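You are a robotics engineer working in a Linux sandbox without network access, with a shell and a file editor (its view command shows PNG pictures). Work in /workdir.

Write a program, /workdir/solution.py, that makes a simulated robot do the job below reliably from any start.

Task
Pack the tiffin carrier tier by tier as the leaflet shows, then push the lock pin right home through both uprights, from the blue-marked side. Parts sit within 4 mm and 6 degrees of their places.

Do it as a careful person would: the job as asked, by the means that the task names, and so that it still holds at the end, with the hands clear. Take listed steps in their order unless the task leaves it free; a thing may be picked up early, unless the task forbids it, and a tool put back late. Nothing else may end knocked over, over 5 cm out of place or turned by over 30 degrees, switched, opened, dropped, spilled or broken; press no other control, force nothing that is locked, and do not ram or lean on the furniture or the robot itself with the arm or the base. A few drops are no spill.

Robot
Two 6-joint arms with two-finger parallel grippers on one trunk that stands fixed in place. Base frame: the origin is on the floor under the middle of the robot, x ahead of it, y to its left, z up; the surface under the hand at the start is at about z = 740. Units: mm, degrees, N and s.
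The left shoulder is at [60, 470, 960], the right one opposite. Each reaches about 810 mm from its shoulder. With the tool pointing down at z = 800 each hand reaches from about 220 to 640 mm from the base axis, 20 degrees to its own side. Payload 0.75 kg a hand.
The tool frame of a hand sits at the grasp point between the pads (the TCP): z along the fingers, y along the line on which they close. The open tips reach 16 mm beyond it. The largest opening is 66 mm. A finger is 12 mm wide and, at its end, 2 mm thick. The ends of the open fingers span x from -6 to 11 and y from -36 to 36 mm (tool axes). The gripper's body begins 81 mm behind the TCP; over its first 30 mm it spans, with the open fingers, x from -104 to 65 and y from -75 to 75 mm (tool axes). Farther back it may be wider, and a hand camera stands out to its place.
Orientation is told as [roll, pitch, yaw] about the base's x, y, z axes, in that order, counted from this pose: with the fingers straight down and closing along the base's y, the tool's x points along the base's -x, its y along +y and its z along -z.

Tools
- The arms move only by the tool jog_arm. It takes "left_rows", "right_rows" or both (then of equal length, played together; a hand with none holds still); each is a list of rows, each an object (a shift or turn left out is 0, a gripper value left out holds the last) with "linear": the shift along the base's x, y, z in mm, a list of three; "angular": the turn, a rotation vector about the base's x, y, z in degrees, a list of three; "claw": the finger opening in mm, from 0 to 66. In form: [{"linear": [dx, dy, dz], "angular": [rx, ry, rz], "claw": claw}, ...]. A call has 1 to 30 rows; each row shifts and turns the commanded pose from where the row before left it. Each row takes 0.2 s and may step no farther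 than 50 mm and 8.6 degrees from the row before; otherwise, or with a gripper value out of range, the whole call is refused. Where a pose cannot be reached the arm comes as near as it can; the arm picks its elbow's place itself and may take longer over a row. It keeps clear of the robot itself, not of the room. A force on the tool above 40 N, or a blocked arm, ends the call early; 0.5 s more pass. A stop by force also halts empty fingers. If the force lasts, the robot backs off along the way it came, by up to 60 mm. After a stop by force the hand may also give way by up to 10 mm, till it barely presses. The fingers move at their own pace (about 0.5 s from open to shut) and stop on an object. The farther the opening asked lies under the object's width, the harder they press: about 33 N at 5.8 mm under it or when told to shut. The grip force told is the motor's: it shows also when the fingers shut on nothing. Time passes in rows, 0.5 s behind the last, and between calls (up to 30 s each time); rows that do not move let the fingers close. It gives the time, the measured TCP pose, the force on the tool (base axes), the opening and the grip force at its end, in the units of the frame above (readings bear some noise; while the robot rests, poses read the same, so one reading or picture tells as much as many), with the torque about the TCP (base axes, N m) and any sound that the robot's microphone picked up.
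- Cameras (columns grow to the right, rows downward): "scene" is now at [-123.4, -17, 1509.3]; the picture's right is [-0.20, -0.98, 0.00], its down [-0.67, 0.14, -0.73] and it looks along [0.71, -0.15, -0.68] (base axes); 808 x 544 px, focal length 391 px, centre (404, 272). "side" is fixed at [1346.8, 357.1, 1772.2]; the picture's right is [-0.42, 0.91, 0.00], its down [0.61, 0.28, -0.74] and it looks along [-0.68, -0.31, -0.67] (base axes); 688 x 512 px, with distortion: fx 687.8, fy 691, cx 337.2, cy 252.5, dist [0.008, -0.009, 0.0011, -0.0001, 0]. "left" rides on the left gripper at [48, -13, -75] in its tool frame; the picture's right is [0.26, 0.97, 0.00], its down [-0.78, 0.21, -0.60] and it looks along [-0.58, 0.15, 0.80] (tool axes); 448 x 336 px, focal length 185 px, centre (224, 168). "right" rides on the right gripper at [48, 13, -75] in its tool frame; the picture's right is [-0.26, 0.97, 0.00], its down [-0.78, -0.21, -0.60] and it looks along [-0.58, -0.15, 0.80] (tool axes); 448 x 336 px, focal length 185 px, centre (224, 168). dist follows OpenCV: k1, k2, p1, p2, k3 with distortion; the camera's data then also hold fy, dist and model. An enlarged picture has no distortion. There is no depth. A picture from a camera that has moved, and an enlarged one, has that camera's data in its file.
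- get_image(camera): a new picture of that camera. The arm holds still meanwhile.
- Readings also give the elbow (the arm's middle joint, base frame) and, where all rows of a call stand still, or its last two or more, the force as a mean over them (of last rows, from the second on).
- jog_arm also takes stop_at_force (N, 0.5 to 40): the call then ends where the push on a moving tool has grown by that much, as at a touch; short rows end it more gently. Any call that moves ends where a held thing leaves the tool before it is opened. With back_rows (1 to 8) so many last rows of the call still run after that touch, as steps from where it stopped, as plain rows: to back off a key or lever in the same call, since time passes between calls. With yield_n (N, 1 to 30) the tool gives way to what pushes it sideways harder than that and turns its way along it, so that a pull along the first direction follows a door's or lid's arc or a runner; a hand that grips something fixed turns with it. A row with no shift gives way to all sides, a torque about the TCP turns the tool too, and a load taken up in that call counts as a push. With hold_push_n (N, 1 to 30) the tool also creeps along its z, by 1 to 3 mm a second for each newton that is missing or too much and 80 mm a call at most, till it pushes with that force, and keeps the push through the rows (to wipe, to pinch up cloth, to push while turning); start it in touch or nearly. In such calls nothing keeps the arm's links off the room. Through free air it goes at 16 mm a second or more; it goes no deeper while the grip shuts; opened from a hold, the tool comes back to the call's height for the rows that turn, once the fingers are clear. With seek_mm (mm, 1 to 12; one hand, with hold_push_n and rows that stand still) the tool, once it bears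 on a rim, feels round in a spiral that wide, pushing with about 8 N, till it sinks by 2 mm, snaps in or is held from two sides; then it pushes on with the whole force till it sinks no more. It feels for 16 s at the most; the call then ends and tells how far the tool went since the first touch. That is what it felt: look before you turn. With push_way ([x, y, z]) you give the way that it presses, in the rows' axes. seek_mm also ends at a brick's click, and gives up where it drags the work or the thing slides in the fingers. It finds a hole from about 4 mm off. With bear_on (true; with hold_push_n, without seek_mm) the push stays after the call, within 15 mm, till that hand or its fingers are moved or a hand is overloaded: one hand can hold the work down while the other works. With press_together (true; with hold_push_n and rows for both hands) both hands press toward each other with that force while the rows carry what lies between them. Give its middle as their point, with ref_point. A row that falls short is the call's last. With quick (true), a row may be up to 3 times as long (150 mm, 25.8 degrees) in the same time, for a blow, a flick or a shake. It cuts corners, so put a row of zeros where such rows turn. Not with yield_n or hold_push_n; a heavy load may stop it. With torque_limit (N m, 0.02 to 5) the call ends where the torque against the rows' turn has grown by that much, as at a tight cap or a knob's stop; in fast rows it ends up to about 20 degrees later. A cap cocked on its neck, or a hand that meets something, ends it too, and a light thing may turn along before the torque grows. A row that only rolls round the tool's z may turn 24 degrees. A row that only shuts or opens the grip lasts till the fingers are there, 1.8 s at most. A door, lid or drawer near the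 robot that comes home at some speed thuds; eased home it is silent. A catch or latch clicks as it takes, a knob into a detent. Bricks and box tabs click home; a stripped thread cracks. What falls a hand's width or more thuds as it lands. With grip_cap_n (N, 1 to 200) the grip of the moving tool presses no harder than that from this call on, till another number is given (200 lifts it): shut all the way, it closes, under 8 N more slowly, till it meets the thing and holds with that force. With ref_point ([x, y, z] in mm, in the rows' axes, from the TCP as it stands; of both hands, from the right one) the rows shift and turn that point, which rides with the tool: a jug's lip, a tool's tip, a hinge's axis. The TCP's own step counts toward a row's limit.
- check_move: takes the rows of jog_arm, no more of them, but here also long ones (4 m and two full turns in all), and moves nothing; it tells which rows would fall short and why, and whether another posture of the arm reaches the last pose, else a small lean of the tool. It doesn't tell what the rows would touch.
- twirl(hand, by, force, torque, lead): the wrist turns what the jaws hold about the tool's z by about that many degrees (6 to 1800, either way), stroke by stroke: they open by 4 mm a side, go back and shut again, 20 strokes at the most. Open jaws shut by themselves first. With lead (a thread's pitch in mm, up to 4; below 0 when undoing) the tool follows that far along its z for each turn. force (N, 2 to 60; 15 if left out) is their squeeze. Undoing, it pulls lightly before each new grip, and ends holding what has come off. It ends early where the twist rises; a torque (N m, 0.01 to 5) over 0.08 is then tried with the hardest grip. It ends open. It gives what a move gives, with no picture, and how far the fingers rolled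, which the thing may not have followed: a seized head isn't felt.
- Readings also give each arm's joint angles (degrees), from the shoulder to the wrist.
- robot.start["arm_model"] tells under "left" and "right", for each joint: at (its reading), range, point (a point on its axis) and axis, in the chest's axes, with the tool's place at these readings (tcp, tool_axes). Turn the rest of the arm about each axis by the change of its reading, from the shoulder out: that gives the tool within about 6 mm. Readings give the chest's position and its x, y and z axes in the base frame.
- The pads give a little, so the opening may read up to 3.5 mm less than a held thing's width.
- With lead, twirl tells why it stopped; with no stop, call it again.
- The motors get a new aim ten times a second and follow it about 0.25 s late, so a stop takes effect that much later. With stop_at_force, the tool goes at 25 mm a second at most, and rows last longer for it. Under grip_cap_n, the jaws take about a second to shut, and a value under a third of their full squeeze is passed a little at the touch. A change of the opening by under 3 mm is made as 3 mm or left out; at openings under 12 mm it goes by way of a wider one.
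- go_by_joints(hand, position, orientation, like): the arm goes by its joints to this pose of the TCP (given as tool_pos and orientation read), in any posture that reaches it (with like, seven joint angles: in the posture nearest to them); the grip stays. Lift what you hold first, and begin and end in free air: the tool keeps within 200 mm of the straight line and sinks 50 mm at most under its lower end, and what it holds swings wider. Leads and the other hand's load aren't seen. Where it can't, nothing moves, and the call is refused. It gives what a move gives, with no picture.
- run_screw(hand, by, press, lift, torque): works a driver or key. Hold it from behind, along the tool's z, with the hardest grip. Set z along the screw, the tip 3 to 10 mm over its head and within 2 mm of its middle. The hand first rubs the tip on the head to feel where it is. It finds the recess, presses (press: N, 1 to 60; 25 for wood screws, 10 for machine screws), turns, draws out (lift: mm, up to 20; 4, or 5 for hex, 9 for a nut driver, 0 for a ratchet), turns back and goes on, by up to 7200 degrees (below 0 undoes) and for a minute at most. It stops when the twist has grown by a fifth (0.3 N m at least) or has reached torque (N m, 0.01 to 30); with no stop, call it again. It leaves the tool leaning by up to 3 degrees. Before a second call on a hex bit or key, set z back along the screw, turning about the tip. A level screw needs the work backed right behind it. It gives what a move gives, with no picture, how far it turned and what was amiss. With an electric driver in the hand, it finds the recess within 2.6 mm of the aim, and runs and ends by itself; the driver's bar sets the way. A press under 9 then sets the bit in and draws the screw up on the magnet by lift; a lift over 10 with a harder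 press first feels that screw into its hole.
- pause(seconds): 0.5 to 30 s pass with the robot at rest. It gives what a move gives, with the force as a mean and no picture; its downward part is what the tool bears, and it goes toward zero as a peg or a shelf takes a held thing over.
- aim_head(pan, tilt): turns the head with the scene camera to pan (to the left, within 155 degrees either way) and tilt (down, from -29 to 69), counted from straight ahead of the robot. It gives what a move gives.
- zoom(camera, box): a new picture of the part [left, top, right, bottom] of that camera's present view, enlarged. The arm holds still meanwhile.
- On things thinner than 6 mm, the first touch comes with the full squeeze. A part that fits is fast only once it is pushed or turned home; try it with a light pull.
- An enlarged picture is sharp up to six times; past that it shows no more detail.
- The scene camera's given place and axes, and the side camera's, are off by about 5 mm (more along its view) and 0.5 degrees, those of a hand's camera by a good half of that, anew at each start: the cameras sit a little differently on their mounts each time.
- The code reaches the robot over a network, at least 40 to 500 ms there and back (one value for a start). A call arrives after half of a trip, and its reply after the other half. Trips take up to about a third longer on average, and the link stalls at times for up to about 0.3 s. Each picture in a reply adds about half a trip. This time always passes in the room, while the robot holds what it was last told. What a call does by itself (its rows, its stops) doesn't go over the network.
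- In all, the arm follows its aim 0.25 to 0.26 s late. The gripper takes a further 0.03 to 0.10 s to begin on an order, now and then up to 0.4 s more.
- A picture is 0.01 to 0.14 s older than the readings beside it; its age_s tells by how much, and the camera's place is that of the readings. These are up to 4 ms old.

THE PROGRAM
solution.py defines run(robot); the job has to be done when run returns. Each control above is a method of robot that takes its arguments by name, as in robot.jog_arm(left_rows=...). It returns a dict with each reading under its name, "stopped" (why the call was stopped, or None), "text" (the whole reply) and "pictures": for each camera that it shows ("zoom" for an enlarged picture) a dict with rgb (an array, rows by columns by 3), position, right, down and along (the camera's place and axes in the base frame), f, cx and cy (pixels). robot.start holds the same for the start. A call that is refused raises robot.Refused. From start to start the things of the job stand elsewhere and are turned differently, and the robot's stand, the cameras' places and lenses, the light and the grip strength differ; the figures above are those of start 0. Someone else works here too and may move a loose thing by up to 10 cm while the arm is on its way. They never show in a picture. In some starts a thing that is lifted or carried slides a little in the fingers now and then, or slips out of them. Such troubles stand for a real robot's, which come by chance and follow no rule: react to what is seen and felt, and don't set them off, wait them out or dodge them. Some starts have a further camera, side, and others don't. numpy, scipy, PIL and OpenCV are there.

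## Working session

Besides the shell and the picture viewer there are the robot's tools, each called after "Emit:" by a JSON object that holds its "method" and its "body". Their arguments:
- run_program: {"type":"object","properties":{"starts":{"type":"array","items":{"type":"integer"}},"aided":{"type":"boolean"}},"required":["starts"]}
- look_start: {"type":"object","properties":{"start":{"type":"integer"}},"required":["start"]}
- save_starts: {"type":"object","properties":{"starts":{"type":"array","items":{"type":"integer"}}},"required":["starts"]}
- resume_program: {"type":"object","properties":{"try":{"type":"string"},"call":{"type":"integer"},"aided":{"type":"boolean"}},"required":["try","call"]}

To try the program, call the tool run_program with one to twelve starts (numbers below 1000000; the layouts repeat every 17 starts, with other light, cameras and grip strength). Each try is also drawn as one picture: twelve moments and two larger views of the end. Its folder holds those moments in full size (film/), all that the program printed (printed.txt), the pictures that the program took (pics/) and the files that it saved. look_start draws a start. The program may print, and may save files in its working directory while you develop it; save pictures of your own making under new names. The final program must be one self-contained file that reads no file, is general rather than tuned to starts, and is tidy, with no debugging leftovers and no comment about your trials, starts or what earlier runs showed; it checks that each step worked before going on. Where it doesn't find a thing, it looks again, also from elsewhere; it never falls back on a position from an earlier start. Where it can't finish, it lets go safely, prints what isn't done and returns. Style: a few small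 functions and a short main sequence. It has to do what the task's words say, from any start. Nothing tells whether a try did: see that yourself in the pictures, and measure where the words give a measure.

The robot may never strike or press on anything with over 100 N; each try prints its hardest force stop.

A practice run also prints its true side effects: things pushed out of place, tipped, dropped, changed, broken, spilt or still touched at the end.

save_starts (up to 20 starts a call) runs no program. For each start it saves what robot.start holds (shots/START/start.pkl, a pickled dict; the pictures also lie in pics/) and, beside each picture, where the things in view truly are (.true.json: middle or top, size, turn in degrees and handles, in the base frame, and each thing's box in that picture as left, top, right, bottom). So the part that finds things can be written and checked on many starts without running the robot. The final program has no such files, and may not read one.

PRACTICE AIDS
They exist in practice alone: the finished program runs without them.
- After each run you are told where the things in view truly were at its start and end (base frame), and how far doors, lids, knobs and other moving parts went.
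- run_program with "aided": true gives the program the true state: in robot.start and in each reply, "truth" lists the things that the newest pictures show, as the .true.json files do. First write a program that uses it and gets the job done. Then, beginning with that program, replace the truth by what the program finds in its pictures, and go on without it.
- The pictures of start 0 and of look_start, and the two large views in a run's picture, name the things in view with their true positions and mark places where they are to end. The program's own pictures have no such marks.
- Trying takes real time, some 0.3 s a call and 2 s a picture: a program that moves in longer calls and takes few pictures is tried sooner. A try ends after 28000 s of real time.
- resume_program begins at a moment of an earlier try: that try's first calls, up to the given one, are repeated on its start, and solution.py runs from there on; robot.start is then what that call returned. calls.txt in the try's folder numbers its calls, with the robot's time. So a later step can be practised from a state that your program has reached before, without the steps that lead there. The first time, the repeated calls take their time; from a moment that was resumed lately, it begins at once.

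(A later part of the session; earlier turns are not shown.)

```bash
cd /workdir && cat src/e_task.py
```

```text
# ------------------------------------------------------------------- planning

# A seat is a pose on a holder (None is the table). The pauses are distances on the way in.
Seat = namedtuple('Seat', 'holder place pauses cost')
Plan = namedtuple('Plan', 'cost arm part grip seat')
BACK_OFF, LIFT = 75, 25


def seat_pose(seat, part, distance=0):
    place = seat.holder.pose() @ seat.place if seat.holder else seat.place
    return place @ (pose(x=-distance) if part.kind is PIN and seat.holder else pose(z=distance))


def obstacles(cell, *ignored):
    """Points on all things but these parts and what is packed on them."""
    others = [other for other in cell.parts if not set(ignored) & set(other.keys())]
    return np.vstack([cell.fences] + [apply(other.pose(), other.shape.points) for other in others])


def clearance(arm, tool, opening, points):
    """The room that the gripper and forearm have from the points and the boards."""
    hand = hand_shape(round(opening))
    near = apply(inv(tool), points)
    near = near[(abs(near - (-25, 0, -110)) < (115, 100, 150)).all(1)]
    _, fore, _, _ = links(arm.shoulder, np.nan_to_num(arm.joints_at(tool)))
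    along = apply(inv(fore), points)
    along[:, 0] -= np.clip(along[:, 0], 0, FOREARM)
    return min(hand.distance(near), norm(along, axis=1).min(initial=np.inf) - 40,
               apply(tool, hand.corners[hand.corners[:, 2] < 0])[:, 2].min() - TABLE - 9)


def crowding(arm, tools, opening, points):
    """A cost for too little room at these tool poses."""
    room = 10
    for tool in tools:
        room = min(room, clearance(arm, tool, opening, points))
        if room < 2:
            return np.inf
    return ((10 - room) / 3.5) ** 2


def taking_strain(arm, tools):
    lifted, backed = pose(z=LIFT) @ tools, tools @ pose(z=-BACK_OFF)
    return np.maximum(arm.strain(tools), arm.strain(lifted)) + 0.2 * arm.strain(backed)


def options(arm, part, seats, taking):
    """All plans within this arm's reach; their cost leaves out the room around the hand."""
    in_hand = taking and part.holder is arm
    grips, costs = map(np.array, zip(*([(inv(part.pose()) @ arm.pose(), 0)] if in_hand else part.kind.grips)))
    if taking and not in_hand:
        costs = costs + taking_strain(arm, part.pose() @ grips)
    grips, costs = grips[np.isfinite(costs)], costs[np.isfinite(costs)]
    if not seats or not len(grips):
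        return []
    costs = costs[:, None] + [seat.cost for seat in seats]
    for share in (0, 1):
        ends = np.array([seat_pose(seat, part, seat.pauses[0] * share) for seat in seats])
        costs = costs + arm.strain(ends @ grips[:, None], reserve=0.4 if in_hand else 1) / 2
    return [Plan(costs[g, s], arm, part, grips[g], seats[s]) for g, s in np.argwhere(np.isfinite(costs))]


def choose(cell, parts, seats, arms=None, taking=True):
    """The least awkward way to take one of the parts to one of the seats, or None."""
    plans = [plan for part in parts for arm in arms or ([part.holder] if part is cell.held() else cell.arms)
             for plan in options(arm, part, seats, taking)]
    points = {part: obstacles(cell, part) for part in parts}
    best, known = None, {}

    def crowded(arm, part, tools, spare):
        key = arm, part, spare, (tools[0].round(2) + 0).tobytes()
        if key not in known:
            tools = tools + [tools[0] @ pose(z=-back) for back in (30, BACK_OFF)]
            known[key] = crowding(arm, tools, part.kind.width + spare, points[part])
        return known[key]

    for plan in sorted(plans, key=lambda plan: plan.cost):
        cost, arm, part, grip, seat = plan
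        if best and cost > best.cost - 0.1:
            break
        if taking and part.holder is not arm:
            cost += crowded(arm, part, [part.pose() @ grip], 16)
        if cost < (best.cost if best else np.inf):
            ends = (seat_pose(seat, part, distance) @ grip for distance in (0, seat.pauses[0]))
            cost += crowded(arm, part, list(np.linspace(*ends, 5)), 7)
        if cost < (best.cost if best else np.inf):
            best = plan._replace(cost=cost)
    return best


def table_seats(cell, part, cost, movable=()):
    """Free places on the bare table, with any heading, the cheapest first."""
    room = cell.view.room([part, *movable])[::4, ::4] - part.shape.radius
    others = obstacles(cell, part, *movable)[:, :2]
    seats = []
    for place, free in zip(TableView.GRID[::4, ::4][room > 3], room[room > 3]):
        gap = min(free, norm(others - place, axis=1).min(initial=np.inf) - 8 - part.shape.radius)
        if gap > 3:
            frames = poses([(*place, TABLE, 0, 0, angle) for angle in range(-180, 180, 15)])
            costs = cost(frames) + (max(20 - gap, 0) / 10) ** 2
            seats += [Seat(None, frame, (LIFT,), total) for frame, total in zip(frames, costs) if total < np.inf]
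    seats.sort(key=lambda seat: seat.cost)
    return seats[:100] + seats[100::len(seats) // 600 + 1]


def frame_cost(cell, frames):
    """How hard packing is with the frame here: both arms have to reach it, the right one its blue side."""
    left, right = (apart(frames, arm.stand()) for arm in cell.arms)
    turned = abs((heading(frames) + 115 + 180) % 360 - 180)
    excess = np.maximum([(left - 570) / 20, (right - 530) / 25, (turned - 15) / 12], 0)
    return (excess ** 2).sum(0)


# --------------------------------------------------------------------- moving

def raised(arm, tool, height):
    """The tool pose moved up so high, drawn in towards the shoulder as far as need be."""
    inward = np.r_[arm.shoulder[:2] - position(tool)[:2], 0]
    for share in (0, 0.02, 0.04, 0.06, 0.09, 0.12, 0.16, 0.2, 0.25, -0.1, -0.2):
        high = pose(*share * inward) @ pose(z=max(height - tool[2, 3], 0)) @ tool
        if np.isfinite(arm.strain(high, reserve=0.3)):
            return high
    return tool


def arch(arm, goal, height):
    """Postures that go straight up, across at that height, and straight down to the goal."""
    up, over = raised(arm, arm.pose(), height), raised(arm, goal, height)
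    path = np.vstack([arm.joints_at(between(arm.pose(), up, 20)), joint_path(*arm.joints_at(np.array([up, over]))),
                      arm.joints_at(between(over, goal, 20))])
    return path[np.isfinite(path).all(1)]


def way_clear(cell, arm, path, opening, points):
    part = cell.held()
    load = inv(arm.pose()) @ part.pose() if part and part.holder is arm else None
    room = np.inf
    for joints in path:
        tool = arm.pose_at(joints)
        room = min(room, clearance(arm, tool, opening, points))
        if load is not None:
            near = apply(inv(tool @ load), points)
            room = min(room, part.shape.distance(near[norm(near, axis=1) < part.shape.size + 25]))
    return room


def travel(cell, arm, goal, opening=None):
    """Go to a tool pose in an arch over all things, with the other arm parked."""
    if np.isinf(arm.strain(goal, reserve=0)):
        raise Trouble('the %s arm cannot reach that far' % arm.hand)
    part = cell.held()
    points = obstacles(cell, part if part and part.holder is arm else None)
    widest = max(opening or 0, arm.opening)
    best, most = None, -np.inf
    for height in (TABLE + 140, TABLE + 190, TABLE + 240, TABLE + 280, TABLE + 320)[0 if cell.parts else -1:]:
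        path = arch(arm, goal, height)
        room = way_clear(cell, arm, path, widest, points)
        if room > most + 2:
            best, most = path, room
        if room > 20:
            break
    arm.follow(best)
    if opening:
        arm.claw(opening)


def park(cell, arm):
    """Take an arm out of the head camera's way; with a load, to just above where that came from."""
    goal = pose(210, 600 * arm.side, TABLE + 350, rz=40 * arm.side) @ pose(ry=-10) @ DOWN
    if cell.held() and cell.held().holder is arm:
        goal = arm.origin
    if arm.miss(goal) > 40:
        travel(cell, arm, goal)


def in_frame(cell, part):
    return any(apart(part.pose(), frame.pose()) < 60 for frame in cell.all(FRAME) if frame is not part)


def pick(cell, arm, part, grip):
    for other in cell.arms:
        if other is not arm:
            park(cell, other)
    travel(cell, arm, part.pose() @ grip @ pose(z=-BACK_OFF), opening=part.kind.width + 16)
    if not arm.calibrated:
        cell.calibrate(arm)
    for back in (35, 0):
        cell.belief.drift(part, slack(part, 0.3))
        if cell.look(arm.camera, part) != [True]:
            raise Trouble('the %s is not under the hand' % part.kind.name)
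        arm.settle(part.pose() @ grip @ pose(z=-back), tolerance=3 if back else 1.7)
    arm.origin = pose(z=LIFT) @ arm.pose()
    lift = TABLE + UPRIGHT_TOP + 12 - part.pose()[2, 3] if in_frame(cell, part) else LIFT
    arm.claw(0)
    part.set(part.pose(), (2, 2, 2, 2, 2, 2), holder=arm)
    arm.move(pose(z=lift) @ arm.pose(), step=5)
    check_hold(cell, arm, part)


def check_hold(cell, arm, part):
    cell.belief.drift(part, (0.5, 0.5, 0.5, 1.5, 1.5, 1.5))
    if arm.opening < max(1, part.kind.width - 5):
        raise Trouble('the %s is not in the hand' % part.kind.name)
    if cell.look(arm.camera, part) != [True]:
        cell.belief.drift(part, (4, 4, 4, 8, 8, 8))
        cell.expect(arm, part)


def landmarks(cell, seat):
    """The parts against which a seat is measured."""
    if not seat.holder:
        return []
    tiers = [part for kind in (GREEN, YELLOW, RED) for part in cell.packed(kind)]
    return cell.all(FRAME) + tiers[-1:]


def line_up(cell, arm, part, seat, distance, tolerance):
    """Bring the held part to a point on its way in, looking until it is there."""
    marks = landmarks(cell, seat)
    for look in range(4):
        load, place = inv(arm.pose()) @ part.pose(), seat_pose(seat, part, distance)
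        goal, points = place @ inv(load), apply(load, part.shape.corners[::7])
        way = position(seat_pose(seat, part, distance + 1)) - position(place)
        if look and arm.miss(goal, points, way) < 1.3 * tolerance:
            return
        arm.settle(goal, tolerance, points, way)
        cell.belief.drift(part, (0.2, 0.2, 0.2, 0.4, 0.4, 0.4))
        for mark in marks[:1]:
            cell.belief.drift(mark, slack(mark, 0.5))
        cell.expect(arm, *marks, part)


def seated(part, seat, tolerance=2.5):
    off = twist(seat_pose(seat, part), part.pose())
    if part.kind is PIN:
        return abs(off[0]) < tolerance and norm(off[1:3]) < 4 and norm(off[4:]) < 2.5
    turned = abs(off[5]) if len(part.kind.headings) > 1 else 0
    return norm(off[:2]) < 3.3 and abs(off[2]) < tolerance and norm(off[3:5]) < 3 and turned < 5


def press_home(cell, arm, part, seat):
    """Go the last stretch, and draw back for another go if the part does not get there."""
    marks = landmarks(cell, seat)
    for last_go in (False, False, True):
        line_up(cell, arm, part, seat, seat.pauses[-1], 1.2 if marks else 3)
        arm.move(seat_pose(seat, part, -4 if part.kind is PIN and marks else -2.5) @ inv(part.pose()) @ arm.pose(), step=2.5, free=False)
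        if not marks:
            return
        cell.belief.drift(part, (1, 1, 1, 1.5, 1.5, 1.5))
        cell.belief.drift(marks[0], slack(marks[0], 1))
        cell.expect(arm, *marks, part)
        if last_go or seated(part, seat, tolerance=3.5):
            return
        way = position(seat_pose(seat, part, seat.pauses[-1])) - position(seat_pose(seat, part))
        arm.move(pose(*way / 2) @ arm.pose(), step=4, free=False)


def let_go(cell, arm, part, holder=None):
    arm.claw(part.kind.width + 7)
    part.set(part.pose(), (2, 2, 2, 2, 2, 2), holder)
    arm.move(arm.pose() @ pose(z=-20), step=4)
    arm.claw(part.kind.width + 20)
    arm.move(arm.pose() @ pose(z=20 - BACK_OFF))


def put(cell, arm, part, seat):
    travel(cell, arm, seat_pose(seat, part, seat.pauses[0]) @ inv(part.pose()) @ arm.pose())
    check_hold(cell, arm, part)
    for distance in seat.pauses[:-1]:
        line_up(cell, arm, part, seat, distance, 1.0 if part.kind is PIN and distance in (159, 21) else 2)
    press_home(cell, arm, part, seat)
    let_go(cell, arm, part, seat.holder)
    if part.kind is FRAME:
        part.set(pose(*position(part.pose())[:2], TABLE, rz=heading(part.pose())), (4, 4, 0.5, 0.15, 0.15, 3))
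    marks = landmarks(cell, seat)
    for mark in marks[:1]:
        cell.belief.drift(mark, slack(mark, 1.5))
    cell.expect(arm, *[mark for mark in marks if mark is not part], part)


# ------------------------------------------------------------------- the task

TIER_Z = {GREEN.name: 4.0, YELLOW.name: 47.0, RED.name: 90.0, LID.name: 133.0}
LEAFLET = (GREEN, RICE, YELLOW, POT, RED, CURRY, LID, PIN)


def seats_for(cell, kind):
    """The places that are still free for this kind of part."""
    frame = cell.all(FRAME)[0]
    if kind is PIN:
        place = pose(UPRIGHT_X + 1.5 + PIN_HEAD, 0, HOLE_Z, rz=180)
        return [Seat(frame, place, (178, 159, 147, 100, 50, 21, 9), 0)]
    if kind.name in TIER_Z:
        holder, z = frame, TIER_Z[kind.name]
        places = [pose(z=z, rz=angle) for angle in range(0, 360, 15 if kind is LID else 180)]
    else:
        holder = cell.packed(LEAFLET[[k.name for k in LEAFLET].index(kind.name) - 1])[0]
        z = TIER_Z[holder.kind.name] + FLOOR_Z
        places = [pose(rz=angle) @ pose(0, BOX_KNOB_Y + 0.3, FLOOR_Z) for angle in (0, 180)]
        if kind is POT:
            places = [pose(x, y, FLOOR_Z, rz=angle)
                      for x, y, angle in product((24, -24), (24, -24), range(0, 360, 15))]
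    taken = [position(inv(holder.pose()) @ part.pose()) for part in cell.packed(kind)]
    entry = UPRIGHT_TOP + 12 - z
    pauses = (entry, entry - 20, 14) if kind.width == GREEN.width else (entry, 22)
    return [Seat(holder, place, pauses, 0) for place in places if all(norm(position(place) - p) > 20 for p in taken)]


def transfer(cell, parts, seats):
    """Take one of the parts to one of the seats; gives the plan, or None if there is no way."""
    plan = choose(cell, parts, seats)
    if plan and plan.part.holder is not plan.arm:
        pick(cell, plan.arm, plan.part, plan.grip)
        plan = choose(cell, [plan.part], seats)
    if plan:
        put(cell, plan.arm, plan.part, plan.seat)
    return plan


def set_aside(cell, parts, cost):
    """Put one of the parts on the free spot of the table that costs least."""
    for part in parts:
        if transfer(cell, [part], table_seats(cell, part, cost)):
            return
    raise Trouble('there is no way to move the %s' % parts[0].kind.name)


def place_frame(cell):
    """One step towards having the empty frame where it is easy to pack. True when it can stay."""
    def in_way(frames):
        return np.array([apart(frames, part.pose()) < 90 + part.shape.radius for part in small])

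    if not cell.all(FRAME):
        raise Trouble('the frame is not in sight')
    frame, right = cell.all(FRAME)[0], cell.arms[1]
    small = cell.all(RICE) + cell.all(CURRY) + cell.all(POT)
    now = np.inf if frame.holder else frame_cost(cell, frame.pose())
    seats = table_seats(cell, frame, lambda frames: frame_cost(cell, frames) + 1.5 * in_way(frames).sum(0), small)
    if seats and seats[0].cost < now - 2 and in_way(seats[0].place).any() and not frame.holder:
        set_aside(cell, [part for part, blocks in zip(small, in_way(seats[0].place)) if blocks],
                  lambda frames: np.where(apart(frames, seats[0].place) > 220,
                                          ((apart(frames, right.stand()) - 420) / 60) ** 2, np.inf))
        return False
    seats = table_seats(cell, frame, lambda frames: frame_cost(cell, frames))
    return not transfer(cell, [frame], [seat for seat in seats if seat.cost < now - 2])


def hand_on(cell, parts, seats):
    """Set a part down where one of the arms can take it in a grip that suits a seat."""
    plans = [plan for arm in cell.arms for plan in [choose(cell, parts[:1], seats, [arm], taking=False)] if plan]
    if not plans:
        raise Trouble('the place of the %s is out of reach' % parts[0].kind.name)
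    frame = cell.all(FRAME)[0]
    set_aside(cell, parts, lambda frames: np.where(apart(frames, frame.pose()) < 150, np.inf, np.min(
        [plan.cost + taking_strain(plan.arm, frames @ plan.grip) for plan in plans], axis=0)))


def pack_one(cell, kind):
    loose = [part for part in cell.all(kind) if not part.holder]
    parts = [cell.held()] if cell.held() else [part for part in loose if in_frame(cell, part)] or loose
    if not parts:
        raise Trouble('no %s is in sight' % kind.name)
    seats = seats_for(cell, kind)
    plan = transfer(cell, parts, seats)
    if not plan:
        hand_on(cell, [cell.held()] if cell.held() else parts, seats)
    elif not seated(plan.part, plan.seat):
        plan.part.set(plan.part.pose(), (1, 1, 1, 1, 1, 1))
        raise Trouble('the %s is not seated' % kind.name)


def regroup(cell):
    """Take the arms aside and look over the table."""
    held = cell.held()
    if held:
        try:
            check_hold(cell, held.holder, held)
        except Trouble:
            held.holder.claw(held.kind.width + 10)
            cell.parts.remove(held)
    for arm in cell.arms:
        park(cell, arm)
    cell.survey()


def persist(cell, done, step, tries):
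    """Repeat a step until it is done, looking anew after any trouble."""
    for _ in range(tries):
        try:
            if done():
                return
            step()
        except Trouble as trouble:
            print('Looking again:', trouble)
            regroup(cell)
    if not done():
        raise Trouble('out of tries')


def run(robot):
    cell = Cell(robot)
    regroup(cell)
    for _ in range(8):
        try:
            if place_frame(cell):
                break
        except Trouble as trouble:
            print('Looking again:', trouble)
        regroup(cell)
    for kind in LEAFLET:
        persist(cell, lambda: len(cell.packed(kind)) == kind.count, lambda: pack_one(cell, kind), 2 * kind.count + 3)
    for arm in cell.arms:
        park(cell, arm)
```

```bash
cd /workdir && cat dev/hook.py build.sh
```

```text
# ---- development logging
import time as _time, traceback as _tb, pickle as _pk, builtins as _bi
np.set_printoptions(precision=1,suppress=True,linewidth=220)
_L=open('log.txt','w'); _S=dict(n=0,truth={},pic=None,t=0,data=None,cell=None,fits=[],draw=[])
def _log(*a): _bi.print('%3d %4.0f'%(_S['n'],_S['t']),*a,file=_L,flush=True)
def print(*a): _log('PRINT',*a); _bi.print(_S['n'],*a)
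_N={'frame':'tiffin frame','lid':'tiffin lid'}
def _true(part):
    T=part.pose(); k=part.kind; c=T@np.r_[{'frame':(0,0,89.5),'lid':(0,0,13),'rice box':(0,3.1,17),'curry box':(0,3.1,17),'chutney pot':(0,0,17),'lock pin':(78,0,0)}.get(k.name,(0,0,24)),1]
    ts=_S['truth'].get(_N.get(k.name,k.name))
    if not ts: return 'at %s h%.0f l%.0f'%(position(T),heading(T),lean(T))
    t=min(ts,key=lambda t:norm(t['centre']-c[:3])); m=180 if 'tier' in k.name else 360
    return 'err %s h%.1f l%.1f/%d'%(c[:3]-t['centre'],((heading(T)-t['yaw']+m/2)%m-m/2)*(len(k.headings)>1),lean(T),t['tilt'])
def _flush():
    if _S['data'] is None: return
    im=_S['data']['rgb'].astype(float); im=np.ascontiguousarray((np.clip(im/max(np.percentile(im,98),1),0,1)**.8*255).astype(np.uint8))
    if _S['draw']:
        for u,ok in _S['draw']:
            for p in u-.5: cv2.circle(im,tuple(int(v) for v in np.round(p*16)),14,(255,0,255) if ok else (0,255,255),-1,cv2.LINE_AA,4)
        cv2.putText(im,str(_S['pic']),(4,18),0,.6,(255,255,0),2); cv2.imwrite('o%04d.jpg'%_S['pic'],im[...,::-1],[1,80])
    _S['draw']=[]; _S['data']=None
class _Robot:
    def __init__(s,r): s.r=r; s.start=r.start; s.Refused=r.Refused
    def __getattr__(s,name):
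        def f(**k):
            r=getattr(s.r,name)(**k); _S['n']+=1; _S['t']=r.get('t',_S['t'])
            if r.get('truth'):
                d={}
                for t in r['truth']: d.setdefault(t['name'],[]).append(t)
                _S['truth'].update(d)
            if r['pictures'] and name in('zoom','get_image'):
                _flush(); _S['data']=list(r['pictures'].values())[0]; _S['pic']=_S['n']
            if name=='jog_arm':
                ex=[l for l in r['text'].split('\n') if not l.startswith(('left_','right_','chest','head','t:','left j','right j','taken'))]
                if ex: _log('TEXT',ex)
                h='left' if 'left_rows' in k else 'right'; _S['F']=r[h+'_force']
            return r
        return f
def _wrap(obj,name,before=None,after=None):
    f=obj[name] if isinstance(obj,dict) else getattr(obj,name)
    def g(*a,**k):
        if before: before(*a,**k)
        r=f(*a,**k)
        if after: after(r,*a,**k)
        return r
    obj.__setitem__(name,g) if isinstance(obj,dict) else setattr(obj,name,g)
_G=globals()
_fs=fit_shape
def fit_shape(picture,shape,start,spread,blockers,solid=True):
    r=_fs(picture,shape,start,spread,blockers,solid)
    _S['fits'].append((r,picture,shape,start,spread,blockers,solid)); return r
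def _show(tag,ok,part=None,camera=None):
    F=_S['fits']; _S['fits']=[]
    if not F: return
    r,pic,shape,start,spread,blockers,solid=max(F,key=lambda f:f[0].score)
    P,_=visible(pic,shape,r.pose,blockers+[(shape,r.pose)]*solid); _S['draw'].append((pic.project(apply(r.pose,P)),ok))
    _log('  ',tag,ok,'sc',' '.join('%.2f'%x for x in sorted([f[0].score for f in F])[::-1][:3]),'n',r.count,'d',twist(start,r.pose),_true(part) if part else '')
    names={id(k.shape):k.name for k in KINDS}
    _REC.append(dict(pic=_S['pic'],tag=tag,ok=ok,kind=names.get(id(shape)),start=start,spread=spread,pose=r.pose,score=r.score,blockers=[(names.get(id(s)) or s.tag,T) for s,T in blockers],truth=dict(_S['truth']),cam=camera.pose() if camera else None,f=pic.focal,c=pic.centre))
_REC=[]
_hs=hand_shape
def hand_shape(o,f=False):
    s=_hs(o,f); s.tag=(o,f); return s
_wrap(Cell,'measure',after=lambda r,s,c,p,part:_show('%s/%s'%(c.name,part.kind.name),r,part,c))
_wrap(Cell,'find',after=lambda r,s,part,place,**k:_show('find %s %s'%(part.kind.name,place),bool(r),part if r else None,s.head))
_wrap(Cell,'calibrate',after=lambda r,s,arm:_show('fingers',arm.calibrated))
_wrap(Cell,'__init__',after=lambda r,s,robot:_S.update(cell=s))
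_wrap(Arm,'follow',after=lambda r,s,path,free=True:_log(' move',s.hand,len(path),'to',position(s.pose()),'miss',position(s.pose())-position(s.pose_at(path[-1])),twist(s.pose_at(path[-1]),s.pose())[3:],'q',s.joints.round(),'F',_S['F']))
_wrap(Arm,'claw',after=lambda r,s,o:_log(' claw',o,s.opening))
_wrap(_G,'choose',after=lambda p,cell,parts,seats,*a,**k:_log('PLAN',parts[0].kind.name,len(seats),p and ('%.1f'%p.cost,p.arm.hand,'lean %.0f'%(180-lean(p.grip)),position(p.part.pose()),position(seat_pose(p.seat,p.part)),'%.0f'%heading(seat_pose(p.seat,p.part)),'%.1f'%p.seat.cost)))
_wrap(_G,'way_clear',after=lambda r,*a:_log('  room %.0f'%r))
_wrap(_G,'seated',after=lambda r,part,seat,**k:_log('SEATED',part.kind.name,r,twist(seat_pose(seat,part),part.pose()),'TRUE',[(t['centre'],t['yaw'],t['tilt'],t['foot_top_z']) for n in ('tiffin frame',_N.get(part.kind.name,part.kind.name)) for t in _S['truth'].get(n,[]) if norm(t['centre'][:2]-position(part.pose())[:2])<90]))
for _n in('pick','put','let_go','regroup','park','line_up'): _wrap(_G,_n,before=lambda *a,_n=_n,**k:_log(_n.upper(),*[x.kind.name if isinstance(x,Part) else x for x in a if isinstance(x,(Part,int,float))]))
_run=run
def run(robot):
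    t0=_time.time(); c0=_time.process_time()
    try: _run(_Robot(robot))
    except BaseException:
        _log(_tb.format_exc()); _bi.print(_tb.format_exc()[-120:])
    _flush(); _pk.dump(_REC,open('rec.pkl','wb')); _log('END real %.0f cpu %.0f'%(_time.time()-t0,_time.process_time()-c0))
#!/bin/sh
cd /workdir; cat src/[a-e]_*.py > core.py
if [ "$1" = final ]; then cp core.py solution.py; else cat core.py dev/hook.py $1 > solution.py; fi
python3 -m py_compile solution.py && wc -l core.py
```

```bash
cd /workdir && cat dev/ed.py && cat dev/room.py && cat dev/sum.py && cat dev/acc.py && cat dev/fake.py dev/f1.py && cat dev/rep.py && cat dev/s.sh && ls shots runs
```

```text
def sub(p,pairs):
    p='/workdir/'+p; s=open(p).read()
    for a,b in pairs:
        assert s.count(a)==1,(p,a[:60],s.count(a)); s=s.replace(a,b)
    open(p,'w').write(s)
def block(p,start,end,new):
    p='/workdir/'+p; s=open(p).read(); assert s.count(start)==1,(start,s.count(start)); i=s.index(start); j=s.index(end,i+1) if end else len(s); open(p,'w').write(s[:i]+new+s[j:])
import sys; sys.path.insert(0,'/workdir/dev')
from rep import *
from mont import mont
out=[]
for run in sys.argv[1:]:
    if run.isdigit(): f='/workdir/shots/%s/pics/000_scene.png'%run
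    else: f=sorted(glob.glob('/workdir/runs/'+run+'/pics/*_scene.png'))[2]
    d=json.load(open(f[:-4]+'.json')); d['rgb']=np.array(Image.open(f).convert('RGB'))
    v=TableView(Picture(d),camera_pose(d)); room=v.room([])
    im=v.picture.colours(v.points(0)).clip(0,255).astype(np.uint8).copy()
    im[room<=0]=im[room<=0]//2+np.array([0,0,100],np.uint8); im[(abs(room-70)<2)]=(255,0,0)
    for p in v.fences(): cv2.circle(im,(int((p[1]+690)/3),int((p[0]-190)/3)),1,(0,255,0),-1)
    im=np.ascontiguousarray(im[:220,30:-30][::-1,::-1]); cv2.putText(im,run[-9:],(3,14),0,.5,(255,255,255))
    o='/tmp/r%d.png'%len(out); Image.fromarray(im).save(o); out.append(o)
mont(out,'/tmp/a.png',4,1.15)
import sys,glob,re
for d in sorted(glob.glob('/workdir/runs/%s_*'%sys.argv[1]),key=lambda d:int(d.split('start')[1])):
    try: L=open(d+'/log.txt').read().split('\n')
    except Exception as e: print(d,e); continue
    print('==',d[14:],L[-2][:60])
    for l in L:
        if 'PRINT' in l or 'Error' in l or 'SEATED' in l and 'False' in l or 'TEXT' in l: print('   ',re.sub(r' TRUE.*|; the commanded.*','',l)[:150])
import sys,glob,re,numpy as np,ast
np.set_printoptions(precision=1,suppress=True,linewidth=200)
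from collections import defaultdict
S=defaultdict(list)
for run in sys.argv[1:]:
  for d in sorted(glob.glob('/workdir/runs/%s_*'%run)):
    rel=False
    for l in open(d+'/log.txt'):
        if 'LET_GO' in l: rel=True
        if 'PICK' in l: rel=False
        m=re.search(r'SEATED (.*?) (True|False) \[(.*?)\] TRUE (.*)',l)
        if not m or not rel: continue
        rel=False; k=m[1]; est=np.array(m[3].split(),float); T=ast.literal_eval(m[4])
        if len(T)<2: continue
        f=T[0]; a=np.radians(f[1]); R=np.array([[np.cos(a),np.sin(a)],[-np.sin(a),np.cos(a)]]); worst=0
        for t in T[1:]:
            p=R@(np.array(t[0][:2])-f[0][:2])
            nom=np.sign(p)*24 if 'pot' in k else np.array([0,np.sign(p[1])*29.2]) if 'box' in k else np.array([5.5,0]) if 'pin' in k else np.zeros(2)
            e=np.linalg.norm(p-nom); worst=max(worst,e)
        S[k].append((worst,np.linalg.norm(est[:2]),est[2]))
        if worst>2.9 or m[2]=='False' and k!='lid': print(d[14:],k,m[2],est,'true worst %.1f'%worst)
for k,v in S.items():
    v=np.array(v); print('%-12s n=%d true mean %.1f max %.1f | est mean %.1f max %.1f | z mean %.1f sd %.1f'%(k,len(v),v[:,0].mean(),v[:,0].max(),v[:,1].mean(),v[:,1].max(),v[:,2].mean(),v[:,2].std()))
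import sys,pickle,json; sys.path.insert(0,'/workdir')
from core import *
import core
np.set_printoptions(precision=1,suppress=True,linewidth=200)
class R: pass
def fake(start=0):
    r=R(); r.start=pickle.load(open('/workdir/shots/%d/start.pkl'%start,'rb'))
    c=object.__new__(Cell); c.robot=r; c.belief=Belief(); c.arms=[Arm(h,r,c.belief) for h in('left','right')]
    c.parts=[]; c.fences=np.zeros((0,3)); return c
def add(c,kind,T,holder=None):
    p=Part(kind,c.belief); p.set(T,np.ones(6),holder); c.parts.append(p); return p
from fake import *
c=fake(); arm=c.arms[1]
def best(part,seats):
    grips,costs=zip(*part.kind.grips); grips=np.array(grips); costs=np.array(costs,float)
    pts=obstacles(c,part); out=(np.inf,0); anyreach=False
    opts=[]
    for s in seats:
        t=costs+sum(arm.strain(seat_pose(s,part,d)@grips) for d in(0,s.pauses[0]))/2
        opts+=[(t[g],g,s) for g in np.flatnonzero(np.isfinite(t))]
    for t,g,s in sorted(opts,key=lambda o:o[0])[:400]:
        if t>out[0]: break
        way=[seat_pose(s,part,d)@grips[g] for d in np.linspace(0,s.pauses[0],5)]; way+=[way[0]@pose(z=-b) for b in(30,75)]
        t+=crowding(arm,way,part.kind.width+7,pts)
        out=min(out,(t,180-lean(grips[g])))
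    return out,len(opts)
for d in (450,500,540,570,600,630):
    row=[]
    for rel in range(0,180,30):
        c.parts=[]; F=pose(*arm.shoulder[:2],740,rz=45)@pose(d,rz=rel)
        f=add(c,FRAME,F); g=add(c,GREEN,F@pose(z=4),f); b=add(c,RICE,pose(0,0,0))
        row.append(' '.join('%4.1f/%2.0f'%best(b,[s])[0] for s in seats_for(c,RICE)))
    print(d,' | '.join(row))
import sys,pickle,glob,json,os; sys.path.insert(0,'/workdir')
from core import *
import core
from PIL import Image
np.set_printoptions(precision=1,suppress=True,linewidth=200)
KN={k.name:k for k in KINDS}
def recs(run):
    R=pickle.load(open(run+'/rec.pkl','rb'))
    calls=[int(l.split()[0]) for l in open(run+'/calls.txt') if l.split()[-1] in('zoom','get_image')]
    files=[f for f in sorted(glob.glob(run+'/pics/*.png'),key=lambda f:int(os.path.basename(f).split('_')[0])) if not os.path.basename(f).startswith('000')]
    m=dict(zip(calls,files))
    for r in R: r['file']=m.get(r['pic'])
    return R
def pic(r): return Picture(dict(rgb=np.array(Image.open(r['file']).convert('RGB')),f=r['f'],cx=r['c'][0],cy=r['c'][1]))
def blockers(r): return [(KN[n].shape if isinstance(n,str) else hand_shape(*n),T) for n,T in r['blockers']]
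#!/bin/sh
grep -E "PLAN|SEATED|PRINT|False sc|TEXT|END|Error|Trouble" $1/log.txt | grep -v "find .* False" | cut -c1-${2:-210}
runs:
002_start1
003_start0
004_start0
005_start0
006_start0
007_start0
008_start0
009_start0
010_start0
010_start11
010_start14
011_start13
011_start9
012_start16
012_start9
013_start17
013_start18
013_start19
013_start20
013_start21
013_start22
013_start23
013_start24
013_start25
014_start0
014_start9
015_start0
015_start9
016_start0
016_start1
017_start2
017_start3
017_start4
017_start5
017_start6
017_start7
017_start8
017_start9

shots:
0
1
10
11
12
13
14
15
16
2
3
4
5
6
7
8
9
```

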